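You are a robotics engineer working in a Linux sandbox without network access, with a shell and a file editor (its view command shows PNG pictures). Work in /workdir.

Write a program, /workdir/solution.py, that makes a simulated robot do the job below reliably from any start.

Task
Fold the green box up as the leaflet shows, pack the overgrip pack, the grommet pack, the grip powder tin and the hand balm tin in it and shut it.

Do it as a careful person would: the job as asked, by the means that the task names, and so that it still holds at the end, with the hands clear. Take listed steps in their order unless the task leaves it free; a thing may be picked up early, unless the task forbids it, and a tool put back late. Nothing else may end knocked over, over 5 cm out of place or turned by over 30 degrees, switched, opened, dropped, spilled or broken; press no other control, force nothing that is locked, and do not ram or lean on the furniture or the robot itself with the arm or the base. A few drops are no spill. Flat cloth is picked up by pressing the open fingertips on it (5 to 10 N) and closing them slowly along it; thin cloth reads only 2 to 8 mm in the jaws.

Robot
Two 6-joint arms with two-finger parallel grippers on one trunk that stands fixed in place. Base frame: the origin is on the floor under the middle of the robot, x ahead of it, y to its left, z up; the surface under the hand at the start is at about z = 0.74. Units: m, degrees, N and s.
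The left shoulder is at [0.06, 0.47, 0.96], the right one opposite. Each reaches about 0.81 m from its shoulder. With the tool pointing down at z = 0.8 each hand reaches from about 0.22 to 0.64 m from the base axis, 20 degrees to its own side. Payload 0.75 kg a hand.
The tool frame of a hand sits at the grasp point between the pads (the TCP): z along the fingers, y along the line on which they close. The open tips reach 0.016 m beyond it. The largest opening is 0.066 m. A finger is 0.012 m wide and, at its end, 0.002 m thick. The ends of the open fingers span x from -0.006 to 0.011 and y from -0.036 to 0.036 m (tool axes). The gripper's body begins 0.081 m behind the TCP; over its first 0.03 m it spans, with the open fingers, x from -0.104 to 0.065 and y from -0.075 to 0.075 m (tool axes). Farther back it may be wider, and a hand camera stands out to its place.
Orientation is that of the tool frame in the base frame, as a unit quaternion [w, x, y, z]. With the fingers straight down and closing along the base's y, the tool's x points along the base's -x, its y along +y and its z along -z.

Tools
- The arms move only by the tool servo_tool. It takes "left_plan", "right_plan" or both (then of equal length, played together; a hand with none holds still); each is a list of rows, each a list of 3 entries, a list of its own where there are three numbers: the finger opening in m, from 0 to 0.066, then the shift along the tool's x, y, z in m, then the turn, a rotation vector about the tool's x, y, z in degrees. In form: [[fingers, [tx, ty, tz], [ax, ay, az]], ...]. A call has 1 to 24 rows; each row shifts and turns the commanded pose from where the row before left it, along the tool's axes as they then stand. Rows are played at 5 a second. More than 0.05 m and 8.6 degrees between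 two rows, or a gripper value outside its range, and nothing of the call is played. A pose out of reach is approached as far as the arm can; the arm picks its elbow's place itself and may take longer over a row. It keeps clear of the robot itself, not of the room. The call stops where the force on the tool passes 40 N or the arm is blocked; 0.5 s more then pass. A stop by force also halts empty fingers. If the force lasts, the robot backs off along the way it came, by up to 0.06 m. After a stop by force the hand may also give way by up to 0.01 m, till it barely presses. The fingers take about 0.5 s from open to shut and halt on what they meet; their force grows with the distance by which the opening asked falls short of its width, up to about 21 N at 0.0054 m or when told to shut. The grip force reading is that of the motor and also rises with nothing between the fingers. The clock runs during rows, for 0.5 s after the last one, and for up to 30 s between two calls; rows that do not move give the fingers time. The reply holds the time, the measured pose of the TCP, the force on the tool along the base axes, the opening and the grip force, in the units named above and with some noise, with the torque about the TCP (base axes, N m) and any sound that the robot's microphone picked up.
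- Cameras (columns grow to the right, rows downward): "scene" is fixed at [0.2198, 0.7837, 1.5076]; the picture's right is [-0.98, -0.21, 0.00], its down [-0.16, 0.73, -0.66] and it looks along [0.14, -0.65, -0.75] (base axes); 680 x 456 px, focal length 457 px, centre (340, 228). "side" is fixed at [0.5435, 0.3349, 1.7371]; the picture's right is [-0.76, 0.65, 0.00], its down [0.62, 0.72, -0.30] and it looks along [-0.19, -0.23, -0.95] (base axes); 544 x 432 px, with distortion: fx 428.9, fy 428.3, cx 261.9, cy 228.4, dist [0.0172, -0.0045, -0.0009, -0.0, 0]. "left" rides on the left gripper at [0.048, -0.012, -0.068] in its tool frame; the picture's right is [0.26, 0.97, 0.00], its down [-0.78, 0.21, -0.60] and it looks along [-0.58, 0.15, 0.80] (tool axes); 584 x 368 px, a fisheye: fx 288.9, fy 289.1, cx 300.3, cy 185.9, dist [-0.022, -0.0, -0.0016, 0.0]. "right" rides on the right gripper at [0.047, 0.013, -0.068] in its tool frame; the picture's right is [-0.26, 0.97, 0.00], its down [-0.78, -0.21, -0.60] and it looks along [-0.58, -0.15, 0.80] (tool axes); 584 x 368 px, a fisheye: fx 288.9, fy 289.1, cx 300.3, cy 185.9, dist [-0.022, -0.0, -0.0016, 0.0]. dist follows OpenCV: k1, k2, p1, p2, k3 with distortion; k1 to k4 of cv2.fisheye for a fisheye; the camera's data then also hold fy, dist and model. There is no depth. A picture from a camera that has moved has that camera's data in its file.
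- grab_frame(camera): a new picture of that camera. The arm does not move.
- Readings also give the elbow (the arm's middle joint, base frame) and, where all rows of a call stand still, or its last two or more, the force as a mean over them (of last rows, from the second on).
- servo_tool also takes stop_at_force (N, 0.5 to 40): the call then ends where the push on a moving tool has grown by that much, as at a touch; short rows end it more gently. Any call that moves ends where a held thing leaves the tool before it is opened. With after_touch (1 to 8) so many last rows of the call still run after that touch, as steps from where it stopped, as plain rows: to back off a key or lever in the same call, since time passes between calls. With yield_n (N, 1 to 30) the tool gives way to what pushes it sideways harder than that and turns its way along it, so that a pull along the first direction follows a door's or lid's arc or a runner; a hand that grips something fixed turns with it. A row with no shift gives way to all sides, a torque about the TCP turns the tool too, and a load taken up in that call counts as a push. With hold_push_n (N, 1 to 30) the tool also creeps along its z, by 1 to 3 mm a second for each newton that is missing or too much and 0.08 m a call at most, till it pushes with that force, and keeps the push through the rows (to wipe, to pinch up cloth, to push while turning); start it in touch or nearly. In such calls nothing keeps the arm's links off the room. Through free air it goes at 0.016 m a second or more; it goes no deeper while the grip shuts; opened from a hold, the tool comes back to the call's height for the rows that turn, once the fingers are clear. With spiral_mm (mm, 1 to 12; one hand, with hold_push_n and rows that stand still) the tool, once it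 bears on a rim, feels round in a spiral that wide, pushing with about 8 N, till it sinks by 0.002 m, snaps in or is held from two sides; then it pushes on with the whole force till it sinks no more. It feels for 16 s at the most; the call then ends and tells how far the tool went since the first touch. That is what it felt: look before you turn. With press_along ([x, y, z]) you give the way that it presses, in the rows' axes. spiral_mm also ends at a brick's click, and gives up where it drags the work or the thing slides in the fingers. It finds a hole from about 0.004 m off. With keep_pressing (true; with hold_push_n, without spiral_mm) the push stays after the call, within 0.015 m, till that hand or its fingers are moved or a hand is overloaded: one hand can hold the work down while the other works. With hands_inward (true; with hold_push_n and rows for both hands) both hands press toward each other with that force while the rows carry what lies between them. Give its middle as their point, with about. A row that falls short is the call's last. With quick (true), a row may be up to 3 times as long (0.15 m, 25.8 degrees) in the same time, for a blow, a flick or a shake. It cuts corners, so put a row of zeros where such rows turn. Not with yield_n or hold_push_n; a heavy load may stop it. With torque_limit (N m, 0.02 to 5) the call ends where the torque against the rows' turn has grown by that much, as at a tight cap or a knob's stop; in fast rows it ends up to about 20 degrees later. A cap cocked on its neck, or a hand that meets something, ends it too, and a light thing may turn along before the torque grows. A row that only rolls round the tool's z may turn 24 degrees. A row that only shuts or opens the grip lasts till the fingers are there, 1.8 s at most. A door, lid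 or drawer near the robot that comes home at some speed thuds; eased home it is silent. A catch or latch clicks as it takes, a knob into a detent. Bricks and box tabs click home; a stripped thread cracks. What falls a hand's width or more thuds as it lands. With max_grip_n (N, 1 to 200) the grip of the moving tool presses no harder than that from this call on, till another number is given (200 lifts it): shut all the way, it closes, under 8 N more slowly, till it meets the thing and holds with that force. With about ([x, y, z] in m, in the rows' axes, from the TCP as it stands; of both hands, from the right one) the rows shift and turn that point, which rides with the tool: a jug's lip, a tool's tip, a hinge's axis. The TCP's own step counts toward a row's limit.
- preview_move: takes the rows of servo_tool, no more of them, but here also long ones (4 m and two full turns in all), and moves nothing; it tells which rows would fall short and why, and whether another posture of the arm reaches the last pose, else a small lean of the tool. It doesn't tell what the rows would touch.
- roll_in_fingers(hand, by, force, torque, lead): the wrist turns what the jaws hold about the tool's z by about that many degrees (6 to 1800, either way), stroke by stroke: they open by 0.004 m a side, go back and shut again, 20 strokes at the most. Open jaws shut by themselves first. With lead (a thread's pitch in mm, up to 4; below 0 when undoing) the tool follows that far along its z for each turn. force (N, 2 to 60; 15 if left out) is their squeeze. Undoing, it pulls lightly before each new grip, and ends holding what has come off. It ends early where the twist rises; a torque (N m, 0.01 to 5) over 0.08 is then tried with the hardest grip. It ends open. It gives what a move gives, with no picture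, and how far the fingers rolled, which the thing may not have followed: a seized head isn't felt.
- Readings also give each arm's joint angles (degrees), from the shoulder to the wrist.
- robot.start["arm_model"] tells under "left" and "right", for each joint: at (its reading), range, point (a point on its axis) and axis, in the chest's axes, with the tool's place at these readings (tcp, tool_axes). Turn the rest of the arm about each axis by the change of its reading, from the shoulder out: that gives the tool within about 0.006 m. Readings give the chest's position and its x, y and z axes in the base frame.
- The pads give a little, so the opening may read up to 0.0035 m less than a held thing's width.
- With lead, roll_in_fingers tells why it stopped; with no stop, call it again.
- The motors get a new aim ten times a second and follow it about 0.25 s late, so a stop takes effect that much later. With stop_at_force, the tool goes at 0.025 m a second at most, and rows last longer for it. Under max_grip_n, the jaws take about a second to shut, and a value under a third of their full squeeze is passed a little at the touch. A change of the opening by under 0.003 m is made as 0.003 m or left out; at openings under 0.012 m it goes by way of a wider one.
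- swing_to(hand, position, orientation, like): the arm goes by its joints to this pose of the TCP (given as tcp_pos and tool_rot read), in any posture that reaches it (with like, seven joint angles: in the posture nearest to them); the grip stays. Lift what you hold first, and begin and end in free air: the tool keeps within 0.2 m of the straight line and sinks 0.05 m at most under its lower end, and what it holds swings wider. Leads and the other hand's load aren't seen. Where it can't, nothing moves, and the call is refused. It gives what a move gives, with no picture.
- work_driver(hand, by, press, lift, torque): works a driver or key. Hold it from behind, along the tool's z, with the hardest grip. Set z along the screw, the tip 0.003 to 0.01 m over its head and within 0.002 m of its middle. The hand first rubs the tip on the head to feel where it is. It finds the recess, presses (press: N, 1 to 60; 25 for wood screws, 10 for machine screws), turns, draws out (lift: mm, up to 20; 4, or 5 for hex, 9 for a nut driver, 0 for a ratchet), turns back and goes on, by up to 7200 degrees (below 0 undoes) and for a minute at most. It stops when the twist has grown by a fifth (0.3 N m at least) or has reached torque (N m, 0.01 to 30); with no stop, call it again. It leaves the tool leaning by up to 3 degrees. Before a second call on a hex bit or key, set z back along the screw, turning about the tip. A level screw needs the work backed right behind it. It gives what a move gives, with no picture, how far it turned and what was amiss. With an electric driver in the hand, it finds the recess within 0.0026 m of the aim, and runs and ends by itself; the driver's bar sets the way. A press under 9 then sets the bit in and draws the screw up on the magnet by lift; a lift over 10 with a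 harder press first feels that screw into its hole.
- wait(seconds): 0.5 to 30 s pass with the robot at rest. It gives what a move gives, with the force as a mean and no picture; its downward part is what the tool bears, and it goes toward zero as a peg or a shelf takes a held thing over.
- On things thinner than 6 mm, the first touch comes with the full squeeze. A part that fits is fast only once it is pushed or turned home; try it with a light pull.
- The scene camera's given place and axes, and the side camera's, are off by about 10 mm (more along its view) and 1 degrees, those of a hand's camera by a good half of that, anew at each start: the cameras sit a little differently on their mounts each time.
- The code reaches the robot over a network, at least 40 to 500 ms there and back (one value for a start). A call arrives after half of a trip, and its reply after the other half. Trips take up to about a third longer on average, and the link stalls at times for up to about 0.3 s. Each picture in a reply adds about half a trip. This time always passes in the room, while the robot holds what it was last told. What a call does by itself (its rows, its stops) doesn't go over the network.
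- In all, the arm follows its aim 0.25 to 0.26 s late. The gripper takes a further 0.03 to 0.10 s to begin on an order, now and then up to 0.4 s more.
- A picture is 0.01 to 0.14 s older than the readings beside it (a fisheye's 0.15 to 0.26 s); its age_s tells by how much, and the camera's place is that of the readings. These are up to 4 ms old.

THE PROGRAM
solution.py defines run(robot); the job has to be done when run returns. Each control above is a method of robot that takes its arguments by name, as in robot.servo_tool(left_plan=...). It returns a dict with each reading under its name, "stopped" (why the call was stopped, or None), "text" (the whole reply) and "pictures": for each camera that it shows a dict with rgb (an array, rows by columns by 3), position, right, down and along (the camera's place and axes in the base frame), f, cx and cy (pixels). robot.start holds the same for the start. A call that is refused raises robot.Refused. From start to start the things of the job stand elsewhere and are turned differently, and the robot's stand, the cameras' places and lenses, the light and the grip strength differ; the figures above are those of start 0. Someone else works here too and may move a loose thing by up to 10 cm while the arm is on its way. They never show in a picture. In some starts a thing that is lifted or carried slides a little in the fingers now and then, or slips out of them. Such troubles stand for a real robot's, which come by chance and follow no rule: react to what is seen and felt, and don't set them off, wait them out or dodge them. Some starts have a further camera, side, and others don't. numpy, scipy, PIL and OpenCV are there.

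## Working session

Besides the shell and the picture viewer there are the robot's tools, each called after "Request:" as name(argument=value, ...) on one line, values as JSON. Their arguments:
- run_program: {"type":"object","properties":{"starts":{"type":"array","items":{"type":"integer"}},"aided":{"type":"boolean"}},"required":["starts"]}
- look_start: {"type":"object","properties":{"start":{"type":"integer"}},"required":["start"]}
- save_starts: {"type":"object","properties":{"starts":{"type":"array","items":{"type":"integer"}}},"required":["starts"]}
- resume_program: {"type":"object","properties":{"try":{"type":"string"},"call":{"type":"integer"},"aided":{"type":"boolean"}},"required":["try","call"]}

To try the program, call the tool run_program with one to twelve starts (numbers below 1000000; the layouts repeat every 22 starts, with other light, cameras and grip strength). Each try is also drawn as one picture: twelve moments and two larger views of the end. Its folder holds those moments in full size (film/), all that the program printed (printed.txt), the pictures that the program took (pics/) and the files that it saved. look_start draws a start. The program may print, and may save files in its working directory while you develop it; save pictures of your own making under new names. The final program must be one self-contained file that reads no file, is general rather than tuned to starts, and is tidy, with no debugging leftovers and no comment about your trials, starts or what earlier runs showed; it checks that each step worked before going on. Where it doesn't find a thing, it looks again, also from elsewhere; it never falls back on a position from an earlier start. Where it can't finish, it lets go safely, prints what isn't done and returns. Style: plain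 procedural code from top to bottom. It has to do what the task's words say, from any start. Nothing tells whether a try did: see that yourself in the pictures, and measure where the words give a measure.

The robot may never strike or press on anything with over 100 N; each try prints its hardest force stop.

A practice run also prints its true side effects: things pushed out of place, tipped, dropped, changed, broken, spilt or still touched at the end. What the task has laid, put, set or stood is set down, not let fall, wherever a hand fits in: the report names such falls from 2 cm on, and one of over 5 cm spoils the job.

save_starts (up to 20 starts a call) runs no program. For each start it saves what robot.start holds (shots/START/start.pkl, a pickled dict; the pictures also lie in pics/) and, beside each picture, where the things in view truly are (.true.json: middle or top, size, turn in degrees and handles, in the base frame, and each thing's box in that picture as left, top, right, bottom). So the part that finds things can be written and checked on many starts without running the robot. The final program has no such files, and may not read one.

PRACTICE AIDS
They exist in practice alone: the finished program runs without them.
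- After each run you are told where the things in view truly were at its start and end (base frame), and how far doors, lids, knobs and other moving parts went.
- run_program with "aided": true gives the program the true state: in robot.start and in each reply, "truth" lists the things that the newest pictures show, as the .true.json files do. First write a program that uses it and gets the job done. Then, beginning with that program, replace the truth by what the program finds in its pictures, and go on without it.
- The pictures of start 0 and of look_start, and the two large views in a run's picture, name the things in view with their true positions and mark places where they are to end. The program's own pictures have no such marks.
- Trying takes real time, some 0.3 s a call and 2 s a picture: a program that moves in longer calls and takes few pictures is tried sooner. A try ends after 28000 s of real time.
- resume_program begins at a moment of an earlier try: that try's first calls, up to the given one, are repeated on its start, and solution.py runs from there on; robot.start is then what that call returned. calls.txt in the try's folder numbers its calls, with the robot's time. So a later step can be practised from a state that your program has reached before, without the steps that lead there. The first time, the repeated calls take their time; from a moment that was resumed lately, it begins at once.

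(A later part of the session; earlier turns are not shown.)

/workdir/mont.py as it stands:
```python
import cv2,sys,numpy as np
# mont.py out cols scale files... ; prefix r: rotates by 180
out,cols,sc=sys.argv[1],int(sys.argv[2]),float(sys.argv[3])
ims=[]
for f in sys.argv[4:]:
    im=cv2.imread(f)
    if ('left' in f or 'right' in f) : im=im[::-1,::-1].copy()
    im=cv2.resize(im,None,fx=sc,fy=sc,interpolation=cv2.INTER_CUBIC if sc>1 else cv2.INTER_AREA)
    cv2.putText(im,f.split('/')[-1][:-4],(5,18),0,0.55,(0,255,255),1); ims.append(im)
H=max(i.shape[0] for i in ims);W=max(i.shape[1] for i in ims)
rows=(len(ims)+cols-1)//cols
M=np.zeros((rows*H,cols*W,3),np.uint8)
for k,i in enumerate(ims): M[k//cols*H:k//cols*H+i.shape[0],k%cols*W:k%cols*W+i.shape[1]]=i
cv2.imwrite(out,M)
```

```bash
cd /workdir && cat src/f_fold.py src/j_main.py
```

```text
# ---------------------------------------------------------------- folding

SET = 0.63       # the share of a fold, beyond 12 degrees, that a crease keeps
HEADING = -8     # the box's heading that suits both arms

# Where the box is towed for each stage: the side to take, x, the least y, and the mm to keep free before it.
FOR_SIDES = ("right side", 0.39, 0.2, 215)
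FOR_FRONT = ("left side", 0.37, 0.2, 215)
FOR_LID = ("left side", 0.368, 0.11, 92)

# Where the fingers straddle each small panel: a point on its crease, its way out and its length.
STRADDLE = {"lid flap": ((0, 272.5), Y, 45.1), "inner wall": ((0, -136.3), -Y, 52.0)}
for sx, flank in FLANK.items():
    STRADDLE[flank + " side"] = ((86.5 * sx, 0), sx * X, 53.2)
    STRADDLE[flank + " lid wing"] = ((82.5 * sx, 217), sx * X, 44.7)


def straddle(root, out, back, tilt, gap, force=0):
    """The aim with one fingertip on the card behind a crease and the other out beyond the panel."""
    def aim_at(lean, back, tilt, gap, force):
        axes = tool(0, 0, -90 * abs(out[0])) @ turn(Y * lean)
        side = np.sign(axes[:, 1] @ box_axes() @ out)
        point = np.r_[root, 3 + 2.4 * sin(max(tilt, 0)) + 4.8 * abs(sin(lean))] - back * out
        return finger(point, turn(box_axes() @ np.cross(out, Z) * tilt) @ axes, -side, min(66, gap), -force * Z)

    lean = easiest("left", lambda lean: [aim_at(lean, 5, a, 60, 20) for a in (0, 45)], (0, -8, 8, -16, 16))
    return aim_at(lean, back, tilt, gap, force)


def land(hand, aim):
    """Come down onto the card and build up the aim's push."""
    fly(hand, raised(aim, 8), 75)
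    move(hand, raised(aim, 0), between(raised(aim, 0), aim, 0.5), aim, step=0.003, free=False)


def pry(crease, tries):
    """Pin the card with one finger, press the other on a panel's edge and rock the hand to raise it."""
    (root, out, length), rest = STRADDLE[crease], max(0, slope(crease))
    reach = length * (cos(rest) - 0.1 * sin(rest))
    back, force, low = min(12, 62.5 - reach), (22, 22, 22, 25, 20, 27)[tries % 6], -2 - (tries % 3) * (rest < 5)
    land("left", straddle(root, out, back, low, back + reach + 6, force))
    steps = [(low, 0), (low, 4.5), (low, 4.5), (0, 4.5), (2, 4.5), (4, 7.5)] + [(tilt, 7.5) for tilt in range(6, 45, 4)]
    aims = [straddle(root, out, back, tilt, back + reach - squeeze, force) for tilt, squeeze in steps]
    move("left", *[aim for aim in aims if room("left", aim) > -1], step=0.002, free=False)
    tell('rocked', 'left')
    pause(2)
    tip, axes, opening, push = S["left"]["aim"]
    tip = tip + axes[:, 1] * np.sign(axes[2, 1]) * (OPEN - opening) / 2
    move("left", (tip, axes, OPEN, push / 2), step=0.004, free=False)
    lift_off("left", 25)


def upright(crease):
    """Pin the card with one finger and draw a half-raised panel upright with the other."""
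    root, out, _ = STRADDLE[crease]
    back, steps = (16, [(0, 34), (8, 19)]) if crease == "inner wall" else (11, [(0, 32), (10, 14), (26, 12)])
    land("left", straddle(root, out, back, 0, 66, 18))
    move("left", *[straddle(root, out, back, tilt, gap, 18) for tilt, gap in steps], step=0.002, free=False)
    pause(2)
    tell('upright', 'left')
    move("left", straddle(root, out, back, 0, 55 if crease == "inner wall" else 36, 10), step=0.004, free=False)
    lift_off("left", 60)
    S["x"][INDEX[crease]] = 47 if crease == "inner wall" else max(61, angle(crease))


def pinching(crease, slant, force=0, tilt=48):
    """The shut hand's aim on a panel that stands at a slant."""
    root, out, length = STRADDLE[crease]
    point = np.r_[root, 1.5] + (length - 15) * (cos(slant) * out + sin(slant) * Z)
    return finger(point, straddle(root, out, 0, min(tilt, slant - 84), 0)[1], 0, 0, -force * Z)


def pinch(crease):
    """Take a raised panel by its faces."""
    root, out, length = STRADDLE[crease]
    around = raised(straddle(root, out, 15, 0, 48), length - 20)
    if np.linalg.norm(S["left"]["aim"][0] - around[0]) > 0.03:
        fly("left", around, 75)
    move("left", around, *[pinching(crease, 84)] * 3, free=False)
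    tell('pinched', 'left')


def release(crease):
    root, out, length = STRADDLE[crease]
    around = raised(straddle(root, out, 15, 0, 30), length - 16)
    move("left", around, around, raised(around, 35), step=0.015)


def bend(crease, most):
    """Pinch an upright panel and bend it over so far that it stays up."""
    tilt = easiest("left", lambda tilt: [pinching(crease, most, 15, tilt)], (48, 43, 38, 33, 28))
    pinch(crease)
    move("left", *[pinching(crease, a, 4, tilt) for a in np.linspace(90, 86 + tilt, 6)], step=0.005, free=False)
    move("left", *[pinching(crease, a, 11, tilt) for a in np.linspace(90 + tilt, most, 6)],
         step=0.004, free=False, max_grip_n=8)
    pause(5)
    tell('bent', 'left')
    move("left", *[pinching(crease, a, 0, tilt) for a in np.linspace(most, 90, 7)],
         step=0.006, free=False, max_grip_n=200)
    release(crease)
    S["x"][INDEX[crease]] = SET * (most - 12)


def slope(crease):
    return angle(crease) + angle("wall top") * (crease == "inner wall")


def measure(crease):
    """Find a panel's angle: from where the hand is while it lies low, else from above."""
    (root, out, _), expected = STRADDLE[crease], angle(crease)
    if expected > 45 or not glance("left", [crease], 0.72) or angle(crease) > 50:
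        S["x"][INDEX[crease]] = expected
        look(crease, over=(root[0] - 20 * abs(out[0]), root[1] - 20 * out[1]))


def fold(crease, least, most=None, home=None):
    """Work a panel's crease until it stands by itself at the least angle or more."""
    for tries in range(24):
        if slope(crease) >= least:
            return
        if home and tries % 6 == 5:
            tow(*home)
        with attempt("left"):
            if slope(crease) < 29:
                pry(crease, tries)
            elif slope(crease) < 52 or not most:
                upright(crease)
            else:
                bend(crease, most)
        measure(crease)
    raise RuntimeError(f"the {crease} does not come up")


def drag(hand, pose):
    """Slide the box, held by one hand, to another place on the table."""
    tip, axes, opening, push = S[hand]["aim"]
    grip, own, start, aims = in_box(tip), box_axes().T @ axes, S["x"][:3].copy(), []
    for t in np.linspace(0.2, 1, 5):
        S["x"][:3] = start + t * (pose - start)
        aims.append((at(*grip), box_axes() @ own, opening, push))
    move(hand, *aims, step=0.008, free=False)


def clear_of_board(x, least, front):
    """The box's pose, no farther left than needed, that leaves so many mm free before the floor's middle."""
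    place, heading, size = S["board"]
    grid = np.array([(a, b, 0) for a in np.linspace(-0.5, 0.5, 9) for b in np.linspace(-0.5, 0.5, 13)])
    corners = place + grid * size @ turn(Z * heading).T / 1000
    for y in np.arange(least, 0.36, 0.005):
        near = (corners - [x, y, 0]) @ turn(Z * HEADING) * 1000
        if not ((abs(near[:, 0]) < 100) & (near[:, 1] > -front)).any():
            break
    return np.array([x, y, HEADING])


def tow(crease, x, least, front):
    """Draw the box by a raised side to where both hands work well on it."""
    pose = clear_of_board(x, least, front)
    for _ in range(3):
        if (abs(S["x"][:3] - pose) < (0.014, 0.016, 6)).all():
            return
        with attempt("left"):
            pinch(crease)
            drag("left", pose)
            release(crease)
        look(crease, over=(STRADDLE[crease][0][0] * 0.7, 0))


# A finger's sweeps round an ear: the ear's angle, and the hand's twist, opening, lean and tilt.
FIRST_SWEEP = np.array([(-15, 90, 66, 18, 2), (33, 90, 25, 18, 2), (50, 65, 16, 18, 2), (62, 45, 20, 14, 2),
                        (95, 30, 28, 5, 2), (108, 20, 33, 0, 2), (132, 10, 46, 0, 2)]).T
SECOND_SWEEP = np.array([(42, 146, 65, 14, 3), (70, 136, 46, 14, 3), (100, 112, 31, 14, 6), (125, 78, 37, 14, 12),
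                         (145, 63, 58, 14, 18), (156, 56, 66, 14, 20)]).T


def turn_ear(sx, sy):
    """Pin the card beside an ear with one finger, and sweep the ear in with the other like a pair of compasses."""
    rest = angle(ear_name(sx, sy))
    second = rest > 48
    sweep, pin, most = (SECOND_SWEEP, (11, 60), 156) if second else (FIRST_SWEEP, (39, 119), 112)
    flip = -1 if second and sx * sy > 0 else 1

    def aim_at(a):
        twist, gap, lean, tilt = (np.interp(a, sweep[0], row) for row in sweep[1:])
        axes = tool(0, 0, twist * sx * sy) @ turn(X * tilt * sy) @ turn(Y * (lean * sx - 4 * flip)) * [flip, flip, 1]
        return finger((pin[0] * sx, pin[1] * sy, 4), axes, sy * flip, gap, -17 * Z)

    land("left", aim_at(rest - 22))
    move("left", *[aim_at(a) for a in np.linspace(rest - 10, most, 20)], step=0.006, free=False)
    pause(4)
    tell('swept', 'left')
    S["x"][INDEX[ear_name(sx, sy)]] = SET * (most - 20)
    move("left", *[aim_at(a) for a in np.linspace(most, SET * (most - 20), 10)], step=0.006, free=False)
    lift_off("left", 70)


def square_side(sx, least):
    """Draw a side back upright if the ears have pushed it out."""
    side = FLANK[sx] + " side"
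    root, out, _ = STRADDLE[side]
    for _ in range(2):
        if angle(side) >= least:
            return
        with attempt("left"):
            land("left", straddle(root, out, 25, 0, 62, 14))
            move("left", *[straddle(root, out, 25, 0, gap, 14) for gap in (17, 17, 17, 36)], step=0.003, free=False)
            lift_off("left", 70)
        look(side, ear_name(sx, -1), ear_name(sx, 1), over=(56 * sx, 0))


def ear_name(sx, sy):
    return FLANK[sx] + (" back ear" if sy > 0 else " front ear")


def fold_ear(sx, sy, least):
    """Sweep an ear until it stays turned in by the least angle or more."""
    side, ear = FLANK[sx] + " side", ear_name(sx, sy)
    for _ in range(4):
        if angle(ear) >= least:
            return
        if not locked(side):
            square_side(sx, 74)
            tow(*FOR_FRONT)
        with attempt("left"):
            turn_ear(sx, sy)
        look(*[side] * (not locked(side)), ear, over=(56 * sx, 40 * sy))
    if angle(ear) < least - 8:
        raise RuntimeError(f"the {ear} does not turn in")


def fold_sides():
    fold("right side", 76, 150)
    tow(*FOR_SIDES)
    fold("left side", 76, 150, FOR_SIDES)


def fold_ears():
    for least in (49, 78):
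        for sx, sy in ((-1, 1), (1, -1), (-1, -1), (1, 1)):
            fold_ear(sx, sy, least)


def fold_lid_flaps():
    for sx in (1, -1):
        fold(FLANK[sx] + " lid wing", 86, 164, FOR_LID)
    fold("lid flap", 50, home=FOR_LID)
    for sx in (-1, 1):
        wing = FLANK[sx] + " lid wing"
        look(ear_name(sx, 1), over=(56 * sx, 60))
        fold_ear(sx, 1, 82)
        measure(wing)
        if angle(wing) < 89:
            with attempt("left"):
                upright(wing)
            measure(wing)
            fold(wing, 82, 164)
    tow(*FOR_LID)


# ---------------------------------------------------------------- the job

def survey():
    find_blank()
    for hand, other in (HANDS, HANDS[::-1]):
        move(other, ([0.3, SHOULDER[other][1] * 0.9, 1.0], attitude(0)), step=0.04)
        calibrate(hand)
    search_table("board")
    clear("right")
    for hand in HANDS:
        settle(hand)


STEPS = ((survey, "finding the things"), (fold_sides, "raising the sides"), (fold_ears, "turning the ears in"),
         (lock_front, "locking the front wall"), (fold_lid_flaps, "folding the lid's flaps"),
         (pack, "packing the goods"), (shut_lid, "shutting the lid"))


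def run(robot):
    begin(robot)
    for number, (step, _) in enumerate(STEPS):
        try:
            step()
        except (RuntimeError, robot.Refused) as trouble:
            for hand in HANDS:
                recover(hand)
            print(f"Stopped: {trouble}. Not done: {', '.join(words for _, words in STEPS[number:])}.")
            return
```

```bash
cd /workdir; cat off.py; echo ------; cat t46.py; echo ------; cat t47.py; echo -----; cat dev/dbg.py; echo ----; cat mk; echo ----; cat fin; echo; cat src/a_geom.py
```

```text
import glob,json,types,time
for f in sorted(glob.glob('/workdir/src/*.py'))+['/workdir/dev/dbg.py']: exec(compile(open(f).read(),f,'exec'))
from plot import *
def readpic(f):
    p=json.load(open(f[:-4]+'.json')); p['rgb']=cv2.imread(f)[...,::-1].copy(); h=p['name']=f[:-4].split('_')[-1]
    if h in HANDS:
        cp,cR=given_pose(p); mp,mR=S[h]['mount']; R=cR@mR.T; S[h]['q']=inverse(h,cp-R@mp,R)
    return tagged(p,h)
------
exec(open('/workdir/off.py').read())
import pickle,sys
st=pickle.load(open('runs/075_start220/inner.pkl','rb'))
S.update(st if 'x' in st else st['S'])
P='runs/074_start220/pics/'
def go(ids,creases):
    global pictures
    pics=[readpic(P+'%d_%s.png'%(i,n)) for i,n in zip(ids,('scene','side','left'))]
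    pictures=lambda hand: pics
    ok=glance('left',creases,0.7)
    print(ids,ok,'%.2f'%agreement(pics),vs(S['x'][:3]*[1e3,1e3,1]),{SHORT[n]:round(angle(n)) for n in CREASES if abs(angle(n))>2})
    return pics
def tell_look(results,pics): print('  ',['%.2f %s'%(r[0],vs(r[1][:3]*[1e3,1e3,1])) for r in results])
go((510,511,513),['left side','right side','inner wall'])
go((520,521,523),['right side','right front ear','right back ear'])
go((550,551,553),["front wall", "inner wall", "left side", "right side"])
go((560,561,563),["left side"])
go((565,566,568),[n for n in CREASES if angle(n)>10])
------
exec(open('/workdir/off.py').read())
import pickle,sys
st=pickle.load(open('runs/075_start220/inner.pkl','rb'))
S.update(st if 'x' in st else st['S'])
P='runs/074_start220/pics/'
def go(ids,creases):
    global pictures
    pics=[readpic(P+'%d_%s.png'%(i,n)) for i,n in zip(ids,('scene','side','left'))]
    pictures=lambda hand: pics
    ok=glance('left',creases,0.7)
    print(ids,ok,'%.2f'%agreement(pics),vs(S['x'][:3]*[1e3,1e3,1]),{SHORT[n]:round(angle(n)) for n in CREASES if abs(angle(n))>2})
    return pics
def tell_look(results,pics): print('  ',['%.2f %s'%(r[0],vs(r[1][:3]*[1e3,1e3,1])) for r in results])
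go((510,511,513),['left side','right side','inner wall'])
go((520,521,523),['right side','right front ear','right back ear'])

_sc=search_creases
def search_creases(c,pics):
    _sc(c,pics); print('   search',c,vs(S['x'][:3]*[1e3,1e3,1]),[round(angle(n)) for n in c])
pics=go((550,551,553),["front wall", "inner wall", "left side", "right side"])
pics=go((550,551,553),["front wall", "inner wall", "left side", "right side"])
-----
import pickle, sys, os
np.set_printoptions(precision=1,suppress=True,linewidth=200)
SHORT={'front wall':'F','wall top':'T','inner wall':'I','back wall':'B','lid':'Lid','lid flap':'Fl','left side':'LS','right side':'RS','left front ear':'LFE','left back ear':'LBE','right front ear':'RFE','right back ear':'RBE','left lid wing':'LW','right lid wing':'RW'}
TRUTH={}; LOG=[]; LOCAL=False; TOLD={}
def truth_of(reply):
    return {t['name'].replace('green box ',''):t for t in reply.get('truth') or []}
OUT=[]
def say(*a):
    if LOCAL: print(*a)
    else: OUT.append(' '.join(map(str,a)))
def shot(*a,**k): pass
def vs(v,f='%.0f'): return ','.join(f%x for x in v)
def tell(tag,*hands):
    T=TRUTH; b=T.get('green box',dict(centre=(0,0),yaw=0,tilt=0)); now={SHORT[n]:T[n]['now'] for n in SHORT if n in T}
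    now.update(x=b['centre'][0]*1000,y=b['centre'][1]*1000,yaw=b['yaw'],tilt=b['tilt'])
    s=' '.join(f"{n}={v:.0f}" for n,v in now.items() if abs(v-TOLD.get(n,0))>1.2); TOLD.update({n:v for n,v in now.items() if abs(v-TOLD.get(n,0))>1.2})
    for h in hands: s+=f" |{h[0]} miss {vs(in_box(tip_pose(h)[0])-in_box(S[h]['aim'][0]))} g{S[h]['opening']*1000:.0f}/{S['reply'][h+'_finger_force']:.0f}"+('' if LOCAL else f" F {vs(S['reply'][h+'_contact_force']@box_axes())}")
    if LOCAL:
        if hands: s+=' |'+' '.join(f"{SHORT.get(a,a)}/{SHORT.get(b,b)}:{np.linalg.norm(w):.0f}".replace('left finger','L').replace('right finger','R') for (a,b),w in SIM.contacts().items() if np.linalg.norm(w)>.6 and ('table' not in(a,b) or 'finger' in a+b))
        if SIM.notes: s+=f' !!{SIM.notes}'.replace('np.float64',''); SIM.notes={}
    say(f"[{S.get('calls')}] {tag}: {s}",S['reply']['stopped'] or '',[v for k,v in S['reply'].items() if 'sound' in k or 'heard' in k] or '')
class Counting:
    def __init__(s,r): s.r=r; s.start=r.start; s.Refused=r.Refused; TRUTH.clear(); TOLD.clear(); TRUTH.update(truth_of(r.start))
    def __getattr__(s,n):
        f=getattr(s.r,n)
        def g(**k):
            v=f(**k); S['calls']=S.get('calls',0)+1
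            if v.get('truth'): TRUTH.update(truth_of(v))
            if not LOCAL: LOG.append(dict({k:x for k,x in v.items() if k!='pictures'},call=S['calls'],tool=n,camera=k.get('camera'),x=S['x'].copy(),cmd={h:S[h].get('command') for h in HANDS},aim={h:S[h].get('aim') for h in HANDS},lead={h:S[h].get('lead') for h in HANDS}))
            return v
        return g
def save(name):
    S['truth']=dict(TRUTH)
    if LOCAL: pickle.dump(({k:v for k,v in S.items() if k!='robot'},SIM.state()),open(f'/workdir/st/{name}_{SIM.startno}.pkl','wb'))
    else: pickle.dump({k:v for k,v in S.items() if k!='robot'},open(name+'.pkl','wb')); say('saved',name,'call',S.get('calls')); print(name,S.get('calls'),end='; ')
def load(robot,path):
    S.clear()
    if LOCAL: s,b=pickle.load(open(f'/workdir/st/{os.path.basename(path)[:-4]}_{SIM.startno}.pkl','rb')); SIM.restore(b); S.update(s)
    else: S.update(pickle.load(open(path,'rb')))
    S['robot']=robot; TRUTH.update(S.get('truth',{})); TRUTH.update(truth_of(S['reply']))
def quiet(f):
    def g(robot):
        try: f(Counting(robot))
        except Exception:
            import traceback; say(traceback.format_exc()); print(traceback.format_exc()[-200:])
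        if not LOCAL: open('out.txt','w').write('\n'.join(OUT))
        pickle.dump(LOG,open('log.pkl','wb'))
        pass
    return g
def true_box(): b=TRUTH['green box']; return np.r_[b['centre'][:2],b['yaw']]
def local_begin(robot):
    S.clear(); S.update(robot=robot,left={},right={},x=np.zeros(83),P=np.eye(83)*1e-8,fixed=[]); take_readings(robot.start)
    for h in HANDS: restart_command(h,0.008,0.008)
    S['bias']=np.zeros(3); cheat()
    for h in HANDS: settle(h)
def cheat():
    S['x'][:3]=true_box()+S['bias']+(SIM.rng.normal(0,1,3)*[5e-4,5e-4,.15] if LOCAL else 0)
    for n in CREASES:
        if n in TRUTH: S['x'][INDEX[n]]=TRUTH[n]['now']
def tell_reach(h,track):
    a=min(track,key=lambda a:room(h,a)); say('REACH',h,vs(in_box(a[0])),'q',vs(joints_for(h,a[0]-a[1]@TIP,a[1])))
def where(word):
    for i in range(SIM.d.ncon):
        c=SIM.d.contact[i]; n=[SIM.m.geom(g).name for g in c.geom]
        if any(word in x for x in n): print('   ',n,vs(in_box(c.pos)),'n',vs(c.frame[:3]@box_axes(),'%.2f'),'d %.1f'%(c.dist*1000))
def peek():
    if not LOCAL: S['robot'].grab_frame(camera='scene')
----
#!/bin/bash
# mk [run state step] ; UNTIL=step
cat src/*.py dev/dbg.py dev/main.py $EXTRA > solution.py
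if [ -n "$1" ]; then echo "FROM=('$1','$2','$3')"; else echo "FROM=None"; fi >> solution.py
echo "UNTIL='$UNTIL'; run=quiet(run)" >> solution.py
python -m py_compile solution.py
----
#!/usr/bin/env python
import re,glob,ast
s=''.join(open(f).read() for f in sorted(glob.glob('/workdir/src/*.py')))
out=[]
for l in s.split('\n'):
    if re.match(r'\s*(tell|tell_look|tell_spot|tell_reach|say|shot|peek|save)\(',l) or re.search(r': say\(',l): continue
    out.append(l.replace('except Setback as e:','except Setback:'))
s='\n'.join(out).rstrip()+'\n'
assert not re.search(r'\b(tell\w*|say|shot|peek|save)\(|TRUTH|truth|pickle|open\(',s), re.findall(r'\b(?:tell\w*|say|shot|peek|save)\(|TRUTH|truth|pickle|open\(',s)
ast.parse(s); open('/workdir/solution.py','w').write(s); print(len(out),'lines, longest',max(map(len,out)))

import re
from contextlib import contextmanager, suppress
from itertools import product

import cv2
import numpy as np
from scipy.ndimage import gaussian_filter1d

X, Y, Z = np.eye(3)
TABLE = 0.74
HANDS = ("left", "right")
OPEN = 0.066
DOWN = np.diag([-1.0, 1.0, -1.0])

# What the program knows at the moment: readings, commands and estimates.
S = {}


# ---------------------------------------------------------------- geometry

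def turn(vector):
    """Rotation matrix of a rotation vector in degrees."""
    return cv2.Rodrigues(np.radians(np.asarray(vector, float)))[0]


def turn_of(R):
    """Rotation vector, in degrees, of a rotation matrix."""
    skew = np.array([R[2, 1] - R[1, 2], R[0, 2] - R[2, 0], R[1, 0] - R[0, 1]]) / 2
    if np.trace(R) > 2.999999:
        return np.degrees(skew)
    return np.degrees(cv2.Rodrigues(R)[0].ravel())


def unit(v):
    v = np.asarray(v, float)
    return v / (np.linalg.norm(v, axis=-1, keepdims=True) + 1e-12)


def sin(angle):
    return np.sin(np.radians(angle))


def cos(angle):
    return np.cos(np.radians(angle))


def atan(y, x):
    return np.degrees(np.arctan2(y, x))


def wrap(angle, period=360.0):
    return (angle + period / 2) % period - period / 2


def given_pose(pic):
    """The camera's place and axes as the picture states them."""
    u, _, vt = np.linalg.svd(np.array([pic["right"], pic["down"], pic["along"]], float).T)
    return np.array(pic["position"], float), u @ vt


def project(pic, pose, points):
    """Pixels at which a camera at this pose sees the points."""
    x, y, z = np.moveaxis((np.asarray(points) - pose[0]) @ pose[1], -1, 0)
    k = pic.get("dist")
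    if pic.get("model") == "fisheye":
        r = np.hypot(x, y) + 1e-12
        t = np.arctan2(r, z)
        t2 = np.minimum(t, 1.5) ** 2
        scale = t * (1 + t2 * (k[0] + t2 * (k[1] + t2 * (k[2] + t2 * k[3])))) / r
        u, v = x * scale, y * scale
    else:
        u, v = x / np.maximum(z, 1e-4), y / np.maximum(z, 1e-4)
        if k is not None:
            r2 = np.minimum(u * u + v * v, 2.0)
            scale = 1 + r2 * (k[0] + r2 * (k[1] + r2 * k[4]))
            du = 2 * k[2] * u * v + k[3] * (r2 + 2 * u * u)
            dv = 2 * k[3] * u * v + k[2] * (r2 + 2 * v * v)
            u, v = u * scale + du * (r2 < 2), v * scale + dv * (r2 < 2)
    return np.stack([pic["cx"] + pic["f"] * u, pic["cy"] + pic.get("fy", pic["f"]) * v], -1)


def sample(image, pixels):
    """The image's values at a grid of pixel positions; black outside it."""
    at = np.clip(pixels, -9, 9999).astype(np.float32)
    return cv2.remap(image, at[..., 0], at[..., 1], cv2.INTER_LINEAR)
```

```bash
cd /workdir && cat src/h_pack.py src/i_shut.py; ls runs | tail -80 | tr '\n' ' '
```

```text
# ---------------------------------------------------------------- packing

def grasp(hand, name):
    """The open hand's aim round one of the goods, across its width."""
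    place, heading, _ = S[name]
    point = np.r_[place[:2], TABLE + (0.01 if inside(place) else 0.0145)]
    turns = range(0, 360, 30 if "tin" in name else 180)
    headings = sorted((heading + t for t in turns), key=lambda h: abs(wrap(h - bearing(hand, place))))
    choices = [(h, pitch, roll) for roll in (0, 8, -8, 14, -14) for pitch in (8, 0, 16, 24, 32, 40) for h in headings]

    def aim_at(choice):
        return point, attitude(*choice), OPEN, 0 * Z

    return aim_at(easiest(hand, lambda choice: [aim_at(choice), raised(aim_at(choice), 70)], choices))


def berth(hand, slot, most):
    """The aim that sets a held thing on the box's floor, with the hand pitched no more than it has to be."""
    def aim_at(pitch):
        return finger((*slot, 10), tool(0, pitch, 90) if hand == "right" else tool(0, -pitch, -90), 0, 0)

    return aim_at(easiest(hand, lambda pitch: [aim_at(pitch)], range(0, most + 1, 2), 0))


def inside(place):
    return (abs(in_box(place)[:2]) < (80, 70)).all()


def footing(place):
    """A place, at the height of what lies under it."""
    middle, heading, size = S["board"]
    on_board = (abs((place - middle) @ turn(Z * heading)) * 2000 < size)[:2].all()
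    return np.r_[place[:2], TABLE + (CARD if inside(place) else on_board * size[2] / 1000)]


def sight(hand, name):
    """Look at one of the goods from above; tell whether it lies about where it was thought to."""
    (place, heading, _), (tip, axes, opening, push) = S[name], grasp(hand, name)
    fly(hand, (tip - 0.045 * axes[:, 2] + 0.04 * Z, axes, opening, push), 90)
    (seen, turned, size), clearness = spot(name, [picture(hand)], footing(place), 0.04)
    tell_spot(name, seen, turned, clearness, size)
    if clearness < 0.6:
        clear("left")
        search_table(name)
        return False
    S[name] = footing(seen), turned, size
    return np.linalg.norm(seen - place) < 0.015 and (size[0] == size[1] or abs(wrap(turned - heading, 180)) < 20)


def take(hand, aim, width):
    """Come down round a thing and close on it gently."""
    fly(hand, raised(aim, 0, min(66, width + 22)), 70)
    move(hand, *[raised(aim, 0, 0)] * 7, free=False, max_grip_n=8)
    tell('gripped', hand)
    if abs(S[hand]["opening"] * 1000 - width) > 6:
        raise Setback("the thing is not in the hand")
    S[hand]["load"] = width / 1000


def let_go(hand):
    S[hand]["load"] = 0
    loose = raised(S[hand]["aim"], 0, min(66, S[hand]["opening"] * 1000 + 9))
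    away = loose[0] - 0.03 * loose[1][:, 2]
    move(hand, loose, loose, (away,), (away + 0.05 * Z,), step=0.01, max_grip_n=200)


def lay_flat(hand, name):
    """Tilt a thing that has landed on an edge beyond its balance."""
    place, heading, (length, _, height) = S[name]

    def aims_for(choice):
        way, first = choice
        tilts = [attitude(heading + way, first + tilt) for tilt in (0, 25, 50)]
        return [(place + Z * height / 2000 + 0.008 * axes[:, 2], axes, 0, 0 * Z) for axes in tilts]

    upright, tilted, over = aims_for(easiest(hand, aims_for, list(product((90, -90), (-20, -10, -30, 0, -40)))))
    take(hand, upright, length)
    move(hand, raised(tilted, 4), raised(over, 2), step=0.004, free=False)
    tell('tilted', hand)
    let_go(hand)


def carry(hand, name, aim):
    """Pick up one of the goods and set it down in the box."""
    take(hand, grasp(hand, name), SIZE[name][1])
    move(hand, raised(S[hand]["aim"], 5), raised(S[hand]["aim"], 35), step=0.012, free=False)
    fly(hand, raised(aim, 14), 80 if hand == "right" else 0)
    move(hand, aim, step=0.003, free=False)
    S[name] = footing(aim[0]), S["x"][2] + 90, SIZE[name]
    let_go(hand)


def stow(name):
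    """Put one of the goods in its place; the left hand takes over where the right one falls short."""
    slot, laid = SLOT[name], False
    for round_ in range(16):
        hand, aim = "right", berth("right", slot, 22 if slot[1] > 0 else 32)
        if room(hand, aim) < -1 and inside(S[name][0]):
            hand, aim = "left", berth("left", slot, 10)
        elif room(hand, aim) < -1:
            aim = berth(hand, (slot[0], min(slot[1], -18)), 34)
        clear("left" if hand == "right" else "right")
        with attempt(hand):
            if not sight(hand, name):
                continue
            place, _, size = S[name]
            if laid and size == SIZE[name] and np.linalg.norm(in_box(place)[:2] - slot) < 9 + round_:
                return
            if inside(place) and round_ > 11:
                return
            laid = False
            if size == SIZE[name] or round_ % 3 == 2:
                carry(hand, name, aim)
                laid = True
            else:
                lay_flat(hand, name)
        clear("right")
        look(over=(0, 0))
    raise RuntimeError(f"the {name} does not go in")


def pack():
    for name in SLOT:
        clear("left")
        search_table(name)
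        stow(name)


# ---------------------------------------------------------------- the lid

def from_behind(point, push=(0, 0, 0), gap=0):
    """The aim of the left hand that reaches in from behind the box, its fingers side by side."""
    return finger(point, tool(0, -42, -90), 0, gap, push)


def set_back_wall():
    """Lift the lid by its flap so far that the back wall stays half raised."""
    def on_flap(wall, lid, flap, gap=0):
        return finger(on_panel("lid flap", 20, 30, wall, lid, flap, off=0), tool(0, wall + lid + flap - 90), 0, gap)

    up = (15, 9, 60), (38, 10, 50), (60, 10, 42), (80, 10, 36)
    down = (62, 5, 48), (42, 2, 60), (42, 2, 60, 50), (42, 2, 60, 50)
    fly("left", on_flap(0, 0, 68, 62), 90)
    move("left", *[on_flap(0, 0, 72)] * 3, free=False)
    move("left", *[on_flap(*stage) for stage in up], step=0.012, free=False)
    pause(2)
    tell('lifted', 'left')
    if S["left"]["opening"] < 0.0008:
        raise Setback("the flap is not in the hand")
    move("left", *[on_flap(*stage) for stage in down], step=0.012, free=False)
    lift_off("left", 45)
    tell('set')


def raise_lid():
    """Hold the box by a side, push the lid upright, and bring it over with its front edge between the fingers."""
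    def on_lid(wall, lid, lean, gap=42):
        return finger(on_panel("lid", 42, 120, wall, lid, off=3), tool(0, -lean), 1, gap)

    hold = finger((-86, -36, 41), tool(-3, 39, 90), 0, 0, -6 * Z)
    fly("right", raised(hold, 0, 30), 90)
    move("right", raised(hold, 0), raised(hold, 0), hold, free=False)
    tell('hold', 'right')
    if angle("back wall") < 15:
        set_back_wall()
    else:
        fly("left", finger((42, 290, 190), tool(0, 0), 0, 0), 190)
    move("left", (at(42, 290, 190), None, 0), (at(42, 300, 75), tool(0, -68)), (at(42, 232, 60),))
    for stage in (32, 2, 72, 0), (50, 4, 72, 0), (68, 7, 72, 0), (86, 9, 76, 0), (86, 9, 76, 46), (88, 10, 50, 46):
        move("left", on_lid(*stage), step=0.012, free=False)
        tell('up', 'left')
    move("right", raised(hold, 0), *[raised(hold, 0, 24)] * 2, (at(-86, -64, 72),), (at(-86, -125, 85),), step=0.012)
    for stage in (90, 18, 40), (90, 30, 28), (90, 43, 16), (90, 56, 6), (90, 56, 36):
        move("left", on_lid(*stage), step=0.008, free=False)
        tell('up', 'left')
        check_arrival("left", "the lid")


def tuck_flap():
    """Back the box with the left hand, and guide the flap in behind the front wall with the right one."""
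    def guide(lid, flap, force, gap=55):
        facing = 70 + lid + flap
        push = (0, -force * sin(facing), force * cos(facing))
        return prod(on_panel("lid flap", -35, 26, 90, lid, flap), push, gap, 10)

    move("right", prod((-35, -130, 150), gap=55, aside=10), raised(guide(54, 66, 0), 16))
    move("right", guide(54, 80, 2), guide(56, 88, 3, 44), step=0.004, free=False)
    tell('taken', 'right')
    move("left", (at(35, 30, 150),), from_behind((0, 90, 130), gap=60), from_behind((-35, 110, 48), gap=60))
    move("left", from_behind((-35, 82, 44), -2 * Y, 60), step=0.005, free=False)
    tell('backed', 'left')
    stages = (62, 94, 3, 34), (66, 105, 4, 33), (71, 105, 4, 33), (77, 102, 4, 36)
    move("right", *[guide(*stage) for stage in stages], step=0.004, free=False)
    tell('guided', 'right', 'left')
    check_arrival("right", "the flap")
    tip, axes, opening, _ = S["right"]["aim"]
    x, y, z = in_box(tip + axes[:, 1] * opening / 2)
    steep = turn(axes[:, 0] * 20) @ axes
    on_top = finger((x, y, z), steep, 1, 46, -2 * Z), finger((x, y, z - 4), steep, 1, 66, -2 * Z)
    move("right", *on_top, step=0.003, free=False)
    tell('let go', 'right')
    for z in (62, 56):
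        move("right", finger((x, y - 4, z), steep, 1, 66, -4 * Z), step=0.003, free=False)
        tell('press', 'right')
    pause(12)
    tell('pressed', 'right')
    move("left", from_behind((-35, 110, 50), gap=60), from_behind((-35, 120, 120), gap=60), step=0.015)
    lift_off("right", 80)


def press_lid():
    """Press down a lid whose flap is only part of the way in."""
    fly("right", prod((-35, -55, 112)), 112)
    move("right", prod((-35, -60, 56), (0, 0, -8)), step=0.003, free=False)
    pause(12)
    lift_off("right", 80)


def see_lid():
    """Find how far the lid is down, from the front and from above."""
    def posture(wall, lid):
        return {**SHUT, "back wall": wall, "lid": lid, "lid flap": 179 - lid if lid > 72 else 66}

    stand_by()
    fly("left", hover("left", at(-60, 0, 250), -10, 0, S["x"][2] - bearing("left", at(-60, 0, 0))), 250)
    pause(5)
    pics = pictures("left") + [picture("right")]
    postures = [posture(88, lid) for lid in (94, 88, 82, 76, 68, 58, 50)]
    postures += [posture(*angles) for angles in ((70, 55), (52, 46), (48, 25), (44, 4), (22, 0), (0, 0))]
    before, results = (S["x"], S["P"]), []
    for angles in postures:
        S["x"], S["P"] = map(np.copy, before)
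        for crease, value in angles.items():
            forget(INDEX[crease], 1.5, value)
        forget(PART["box"], [0.01, 0.01, 3])
        fit(pics, box_edges, (20, 12, 6, 3))
        results.append((support(pics, angles), S["x"], S["P"]))
    _, S["x"], S["P"] = max(results, key=lambda result: result[0])
    tell_look(results, pics)


def shut_lid():
    clear("right")
    look(over=(0, 40))
    for _ in range(4):
        clear("left")
        with attempt("left", "right", wider=0.03):
            if angle("lid") < 20:
                raise_lid()
                tuck_flap()
            elif angle("lid") > 72:
                press_lid()
        see_lid()
        if angle("lid") > 86:
            return
    raise RuntimeError("the lid does not stay shut")


062_start200 062_start201 062_start202 062_start203 062_start204 062_start205 062_start206 062_start207 062_start208 062_start209 062_start210 062_start211 063_start121 063_start122 063_start123 063_start124 063_start125 063_start126 063_start127 063_start128 063_start129 063_start130 064_start131 064_start132 064_start133 064_start134 064_start135 064_start136 064_start137 064_start138 064_start139 064_start140 064_start141 064_start142 065_start139 066_start130 067_start113 068_start139 069_start139 070_start139 071_start139 072_start134 073_start143 073_start144 073_start145 073_start146 073_start147 073_start148 073_start149 073_start150 073_start151 073_start152 073_start153 073_start154 074_start212 074_start213 074_start214 074_start215 074_start216 074_start217 074_start218 074_start219 074_start220 074_start221 074_start222 074_start223 075_start155 075_start156 075_start157 075_start158 075_start159 075_start160 075_start161 075_start162 075_start163 075_start164 075_start216 075_start220 076_start220 077_start220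 
```

```bash
cd /workdir && df -h . | tail -1; nproc; for d in runs/05[3-9]* runs/06* runs/07*; do n=$(ls $d/pics 2>/dev/null | wc -l); r=$(grep -c "roof" $d/out.txt 2>/dev/null); l=$(ls $d/log.pkl 2>/dev/null | wc -l); if [ "${r:-0}" -gt 2 ]; then echo "$d pics=$n roof=$r log=$l"; fi; done; cat dev/main.py
```

```text
/dev/vda        252G  7.9G   74G  10% /
2
runs/053_start3 pics=0 roof=4 log=1
runs/053_start6 pics=0 roof=4 log=1
runs/056_start26 pics=0 roof=3 log=1
runs/057_start22 pics=0 roof=8 log=1
runs/060_start109 pics=0 roof=4 log=1
runs/061_start113 pics=0 roof=4 log=1
runs/063_start130 pics=482 roof=6 log=1
runs/064_start139 pics=276 roof=10 log=1
runs/068_start139 pics=56 roof=10 log=1

def tell_look(results,pics):
    s=' '.join('%.2f'%r[0] for r in results)+' '+' '.join('%d/%d'%p['agreement'] for p in pics)
    if 'green box' in TRUTH:
        s+=' err '+vs((S['x'][:3]-true_box())*[1e3,1e3,1])+' '+' '.join(f"{SHORT[n]}~{angle(n):.0f}({TRUTH[n]['now']:.0f})" for n in CREASES if n in TRUTH and abs(angle(n)-TRUTH[n]['now'])>4.5)
    else: s+=' at '+vs(S['x'][:3]*[1e3,1e3,1])+' '+vs(S['x'][3:17])
    tell('look '+s)
def tell_spot(n,p,h,c,size=0):
    s=f"spot {n} {size} {c:.2f} in {vs(in_box(p))}"
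    if n in TRUTH: s+=f" err {vs((p-TRUTH[n]['centre'])*1e3+[0,0,10])} {wrap(h-TRUTH[n]['yaw'],180):.0f}"
    tell(s)
def run(robot):
    names=[f.__name__ for f,_ in STEPS]; k=0
    if FROM: load(robot,f'/workdir/runs/{FROM[0]}/{FROM[1]}.pkl'); k=names.index(FROM[2]); S['board']=(*S['board'][:2],SIZE['board'])
    else: begin(robot)
    for f,_ in STEPS[k:]:
        f(); save(f.__name__)
        if f.__name__==UNTIL: break
    print('DONE')
```

```bash
cd /workdir && time python t47.py 2>&1 | tail -40; python mont.py v/m.png 3 0.9 runs/074_start220/pics/550_scene.png runs/074_start220/pics/551_side.png runs/074_start220/pics/553_left.png
```

```text
   ['0.92 387,201,-7']
(510, 511, 513) True 0.92 387,201,-7 {'I': 45, 'LS': 79, 'LFE': 83, 'LBE': 82, 'RS': 74, 'RFE': 84, 'RBE': 85}
   ['0.90 377,202,-7']
(520, 521, 523) True 0.90 377,202,-7 {'I': 44, 'LS': 79, 'LFE': 83, 'LBE': 82, 'RS': 85, 'RFE': 83, 'RBE': 85}
   search ['front wall', 'inner wall'] 387,248,-3 [100, 75]
   search ['inner wall'] 387,248,-3 [75]
   search ['left side'] 387,248,-3 [79]
   search ['right side'] 387,248,-3 [82]
   ['0.80 387,247,-3']
(550, 551, 553) True 0.80 387,247,-3 {'F': 102, 'I': 75, 'LS': 79, 'LFE': 85, 'LBE': 82, 'RS': 83, 'RFE': 85, 'RBE': 85}
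   search ['front wall', 'inner wall'] 387,248,-3 [55, 50]
   search ['inner wall'] 387,248,-3 [50]
   search ['left side'] 387,248,-3 [79]
   search ['right side'] 387,248,-3 [83]
   ['0.92 387,248,-3']
(550, 551, 553) True 0.92 387,248,-3 {'F': 54, 'I': 50, 'LS': 79, 'LFE': 84, 'LBE': 82, 'RS': 82, 'RFE': 84, 'RBE': 86}
real	0m42.976s
user	0m43.926s
sys	0m0.159s
```

View /workdir/v/m.png

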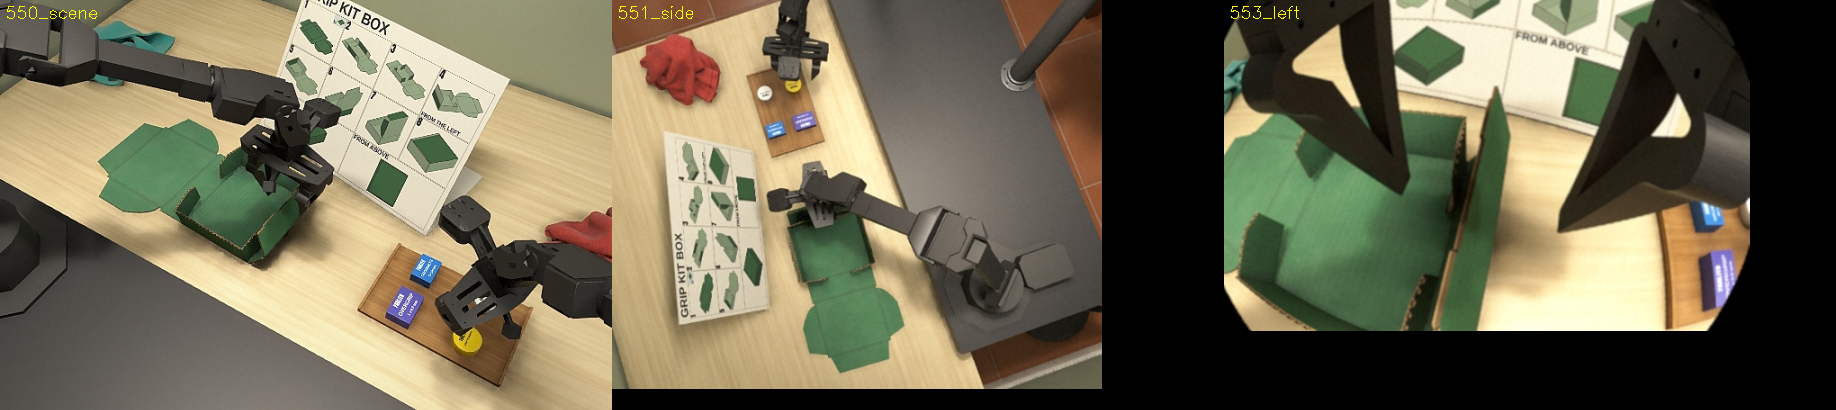

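```bash
cd /workdir && for r in 063_start130 064_start139 068_start139; do echo == $r; grep -n "saved inner" -A40 runs/$r/out.txt | grep -E "look|saved|SETBACK" | cut -c1-200 | head -30; ls runs/$r/*.pkl | tr '\n' ' '; echo; ls runs/$r/pics | grep png | tail -40 | tr '\n' ' '; echo; done
```

```text
== 063_start130
73:saved inner call 393
83-[416] SETBACK the inner wall is not down:   
84-[430] look 0.90 230/240 188/223 178/181 err 1,3,-0 T~-0(14) I~92(80): F=52 T=14 I=80 B=-0 LS=87 RS=86 LFE=86 RFE=84 x=361 y=212 tilt=0  
85:saved inner call 430
90-[443] SETBACK stopped in row 13 (left hand): the force on the tool passed its limit at 40 N (the readings are from after the stop); the commanded pose is now the measured one:  stopped in row 13 (l
91-[457] look 0.93 257/265 240/262 186/190 err 2,4,-0 T~-0(17) I~95(80): F=41 I=80 LS=87 RS=86 LFE=86 RFE=84 x=357 y=198  
92:saved inner call 457
104-[503] look 0.88 337/344 199/256 188/204 err 1,3,0 : T=80 y=102  
105-saved lock_front call 503
107-[514] look 0.94 332/340 234/251 73/75 err 1,4,0 :   
109-[525] look 0.95 332/337 231/240 72/75 err 1,4,0 :   
111-[536] look 0.95 329/335 235/246 73/74 err 1,4,0 : RW=32  
113-[548] look 0.95 378/388 268/278 138/140 err 2,3,0 : RW=56 x=350  
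116-[561] look 0.95 370/377 275/287 140/144 err 1,4,0 : RW=96 y=98  
118-[572] look 0.95 303/310 251/261 106/108 err 2,4,1 :   
120-[576] SETBACK stopped in row 9 (left hand): the force on the tool passed its limit at 40 N (the readings are from after the stop); the commanded pose is now the measured one:  stopped in row 9 (le
121-[584] look 0.92 356/370 252/272 236/259 err 2,4,0 : x=362 y=96  
123-[595] look 0.95 292/301 246/257 104/106 err 1,4,0 : LW=40  
125-[607] look 0.94 322/333 214/228 212/218 err 2,3,0 : LW=58 x=364  
128-[620] look 0.93 351/364 215/235 229/239 err 2,4,0 : LW=96 x=361 y=94  
130-[631] look 0.93 366/379 236/255 60/61 err 1,4,0 : y=92  
132-[642] look 0.94 365/374 238/254 62/62 err 1,4,0 LW~91(96): Fl=36  
runs/063_start130/c408.pkl runs/063_start130/fold_ears.pkl runs/063_start130/fold_lid_flaps.pkl runs/063_start130/fold_sides.pkl runs/063_start130/inner.pkl runs/063_start130/lock_front.pkl runs/063_start130/log.pkl runs/063_start130/pack.pkl runs/063_start130/shut_lid.pkl runs/063_start130/survey.pkl 
817_scene.png 818_side.png 820_left.png 824_right.png 833_right.png 845_left.png 856_left.png 859_scene.png 860_side.png 862_right.png 866_right.png 873_scene.png 880_scene.png 881_side.png 883_left.png 887_right.png 890_scene.png 891_side.png 893_right.png 897_right.png 909_right.png 913_right.png 916_scene.png 917_side.png 919_right.png 923_right.png 930_scene.png 936_scene.png 937_side.png 939_left.png 943_right.png 946_scene.png 947_side.png 949_right.png 953_right.png 965_right.png 969_right.png 972_scene.png 973_side.png 975_left.png 
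== 064_start139
74:saved inner call 393
84-[416] SETBACK the inner wall is not down:   
85-[430] look 0.94 239/248 241/257 167/170 err 8,1,0 T~-0(16) I~94(80): F=52 I=80 B=-0 LS=86 RS=85 LFE=88 RFE=84 x=355 y=238 tilt=0  
86:saved inner call 430
91-[443] SETBACK stopped in row 9 (left hand): the force on the tool passed its limit at 41 N (the readings are from after the stop); the commanded pose is now the measured one:  stopped in row 9 (lef
92-[457] look 0.93 266/275 295/319 148/152 err 8,1,-0 T~-0(17) I~95(80): F=41 I=80 RS=85 RFE=82 x=346 y=221  
94-[467] look 0.90 250/262 313/338 258/296 err 7,1,0 T~-0(17) I~95(80): LS=86 x=361 y=224  
95:saved inner call 467
100-[480] SETBACK stopped in row 10 (left hand): the force on the tool passed its limit at 40 N (the readings are from after the stop); the commanded pose is now the measured one:  stopped in row 10 (
101-[494] look 0.93 265/276 300/325 151/155 err 8,2,0 T~-0(17) I~95(80): F=41 T=17 I=80 RS=85 RFE=83 x=353 y=203  
103-[504] look 0.90 247/261 315/341 253/291 err 8,1,-0 T~-0(17) I~95(80): LS=86 x=360 y=223  
104:saved inner call 504
109-[517] SETBACK stopped in row 9 (left hand): the force on the tool passed its limit at 40 N (the readings are from after the stop); the commanded pose is now the measured one:  stopped in row 9 (le
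110-[531] look 0.92 267/277 302/333 142/146 err 8,1,0 T~-0(17) I~94(80): F=41 I=80 RS=85 LFE=81 RFE=81 x=347 y=201  
112-[541] look 0.90 244/262 315/342 248/278 err 8,2,-0 T~-0(17) I~95(80): LS=86 x=359 y=222 yaw=-8  
113:saved inner call 541
118-[554] SETBACK stopped in row 11 (left hand): the force on the tool passed its limit at 40 N (the readings are from after the stop); the commanded pose is now the measured one:  stopped in row 11 (
119-[568] look 0.94 259/271 302/320 148/151 err 8,2,0 T~-0(17) I~95(80): F=41 I=80 LS=86 RS=85 LFE=88 RFE=82 x=351 y=207  
runs/064_start139/c408.pkl runs/064_start139/c430.pkl runs/064_start139/c467.pkl runs/064_start139/fold_ears.pkl runs/064_start139/fold_sides.pkl runs/064_start139/inner.pkl runs/064_start139/log.pkl runs/064_start139/survey.pkl 
370_left.png 379_scene.png 380_side.png 382_left.png 390_scene.png 391_side.png 393_left.png 400_scene.png 401_side.png 403_left.png 412_scene.png 413_side.png 415_left.png 422_scene.png 423_side.png 425_left.png 461_scene.png 462_side.png 464_left.png 489_scene.png 490_side.png 492_left.png 499_scene.png 500_side.png 502_left.png 527_scene.png 528_side.png 530_left.png 537_scene.png 538_side.png 540_left.png 565_scene.png 566_side.png 568_left.png 575_scene.png 576_side.png 578_left.png 602_scene.png 603_side.png 605_left.png 
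== 068_start139
1:saved inner call 430
6-[444] SETBACK stopped in row 6 (left hand): the force on the tool passed its limit at 49 N (the readings are from after the stop); the commanded pose is now the measured one:  stopped in row 6 (left
7-[458] look 0.96 234/244 242/244 149/151 err 8,0,0 T~-0(17) I~95(80): T=17 I=80 B=-0 LS=86 RS=85 x=363 y=277  
9-[468] look 0.92 238/245 309/334 249/275 err 7,-0,0 T~-0(17) I~94(80): LS=86 y=225 yaw=-8  
10:saved inner call 468
15-[482] SETBACK stopped in row 7 (left hand): the force on the tool passed its limit at 44 N (the readings are from after the stop); the commanded pose is now the measured one:  stopped in row 7 (lef
16-[496] look 0.95 231/243 247/248 154/157 err 7,-1,1 T~-0(17) I~95(80): T=17 I=80 LS=86 RS=85 RFE=84 x=366 y=264  
18-[506] look 0.91 238/244 276/301 258/289 err 8,-1,-0 T~-0(17) I~94(80): LS=86 x=361 y=223 yaw=-8  
19:saved inner call 506
24-[520] SETBACK stopped in row 8 (left hand): the force on the tool passed its limit at 45 N (the readings are from after the stop); the commanded pose is now the measured one:  stopped in row 8 (lef
25-[534] look 0.95 231/242 205/207 168/171 err 7,-1,-0 T~-0(17) I~96(80): F=53 T=17 I=80 B=-0 LS=86 RS=85 LFE=88 RFE=84 y=249  
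27-[544] look 0.91 237/246 308/331 238/264 err 7,-1,0 T~-0(17) I~95(80): LS=86 x=360 y=224 yaw=-8  
28:saved inner call 544
33-[558] SETBACK stopped in row 7 (left hand): the force on the tool passed its limit at 44 N (the readings are from after the stop); the commanded pose is now the measured one:  stopped in row 7 (lef
34-[572] look 0.95 235/246 240/245 154/155 err 7,-0,-0 T~-0(17) I~95(80): F=49 T=17 I=80 LS=86 RS=85 LFE=88 RFE=84 y=244  
36-[582] look 0.92 238/248 314/337 249/274 err 7,-1,-0 T~-0(17) I~94(80) RFE~80(84): LS=86 y=224 yaw=-8  
37:saved inner call 582
63-[679] look 0.90 281/290 241/280 98/103 err 8,-1,1 : F=53 I=44 RS=68 LFE=88 RFE=84 y=128  
runs/068_start139/inner.pkl runs/068_start139/log.pkl 
485_left.png 511_scene.png 512_side.png 514_left.png 521_scene.png 522_side.png 524_left.png 550_scene.png 551_side.png 553_left.png 560_scene.png 561_side.png 563_left.png 589_scene.png 590_side.png 592_left.png 599_scene.png 600_side.png 602_left.png 627_scene.png 628_side.png 630_left.png 637_scene.png 638_side.png 640_left.png 737_scene.png 738_side.png 740_left.png 
```

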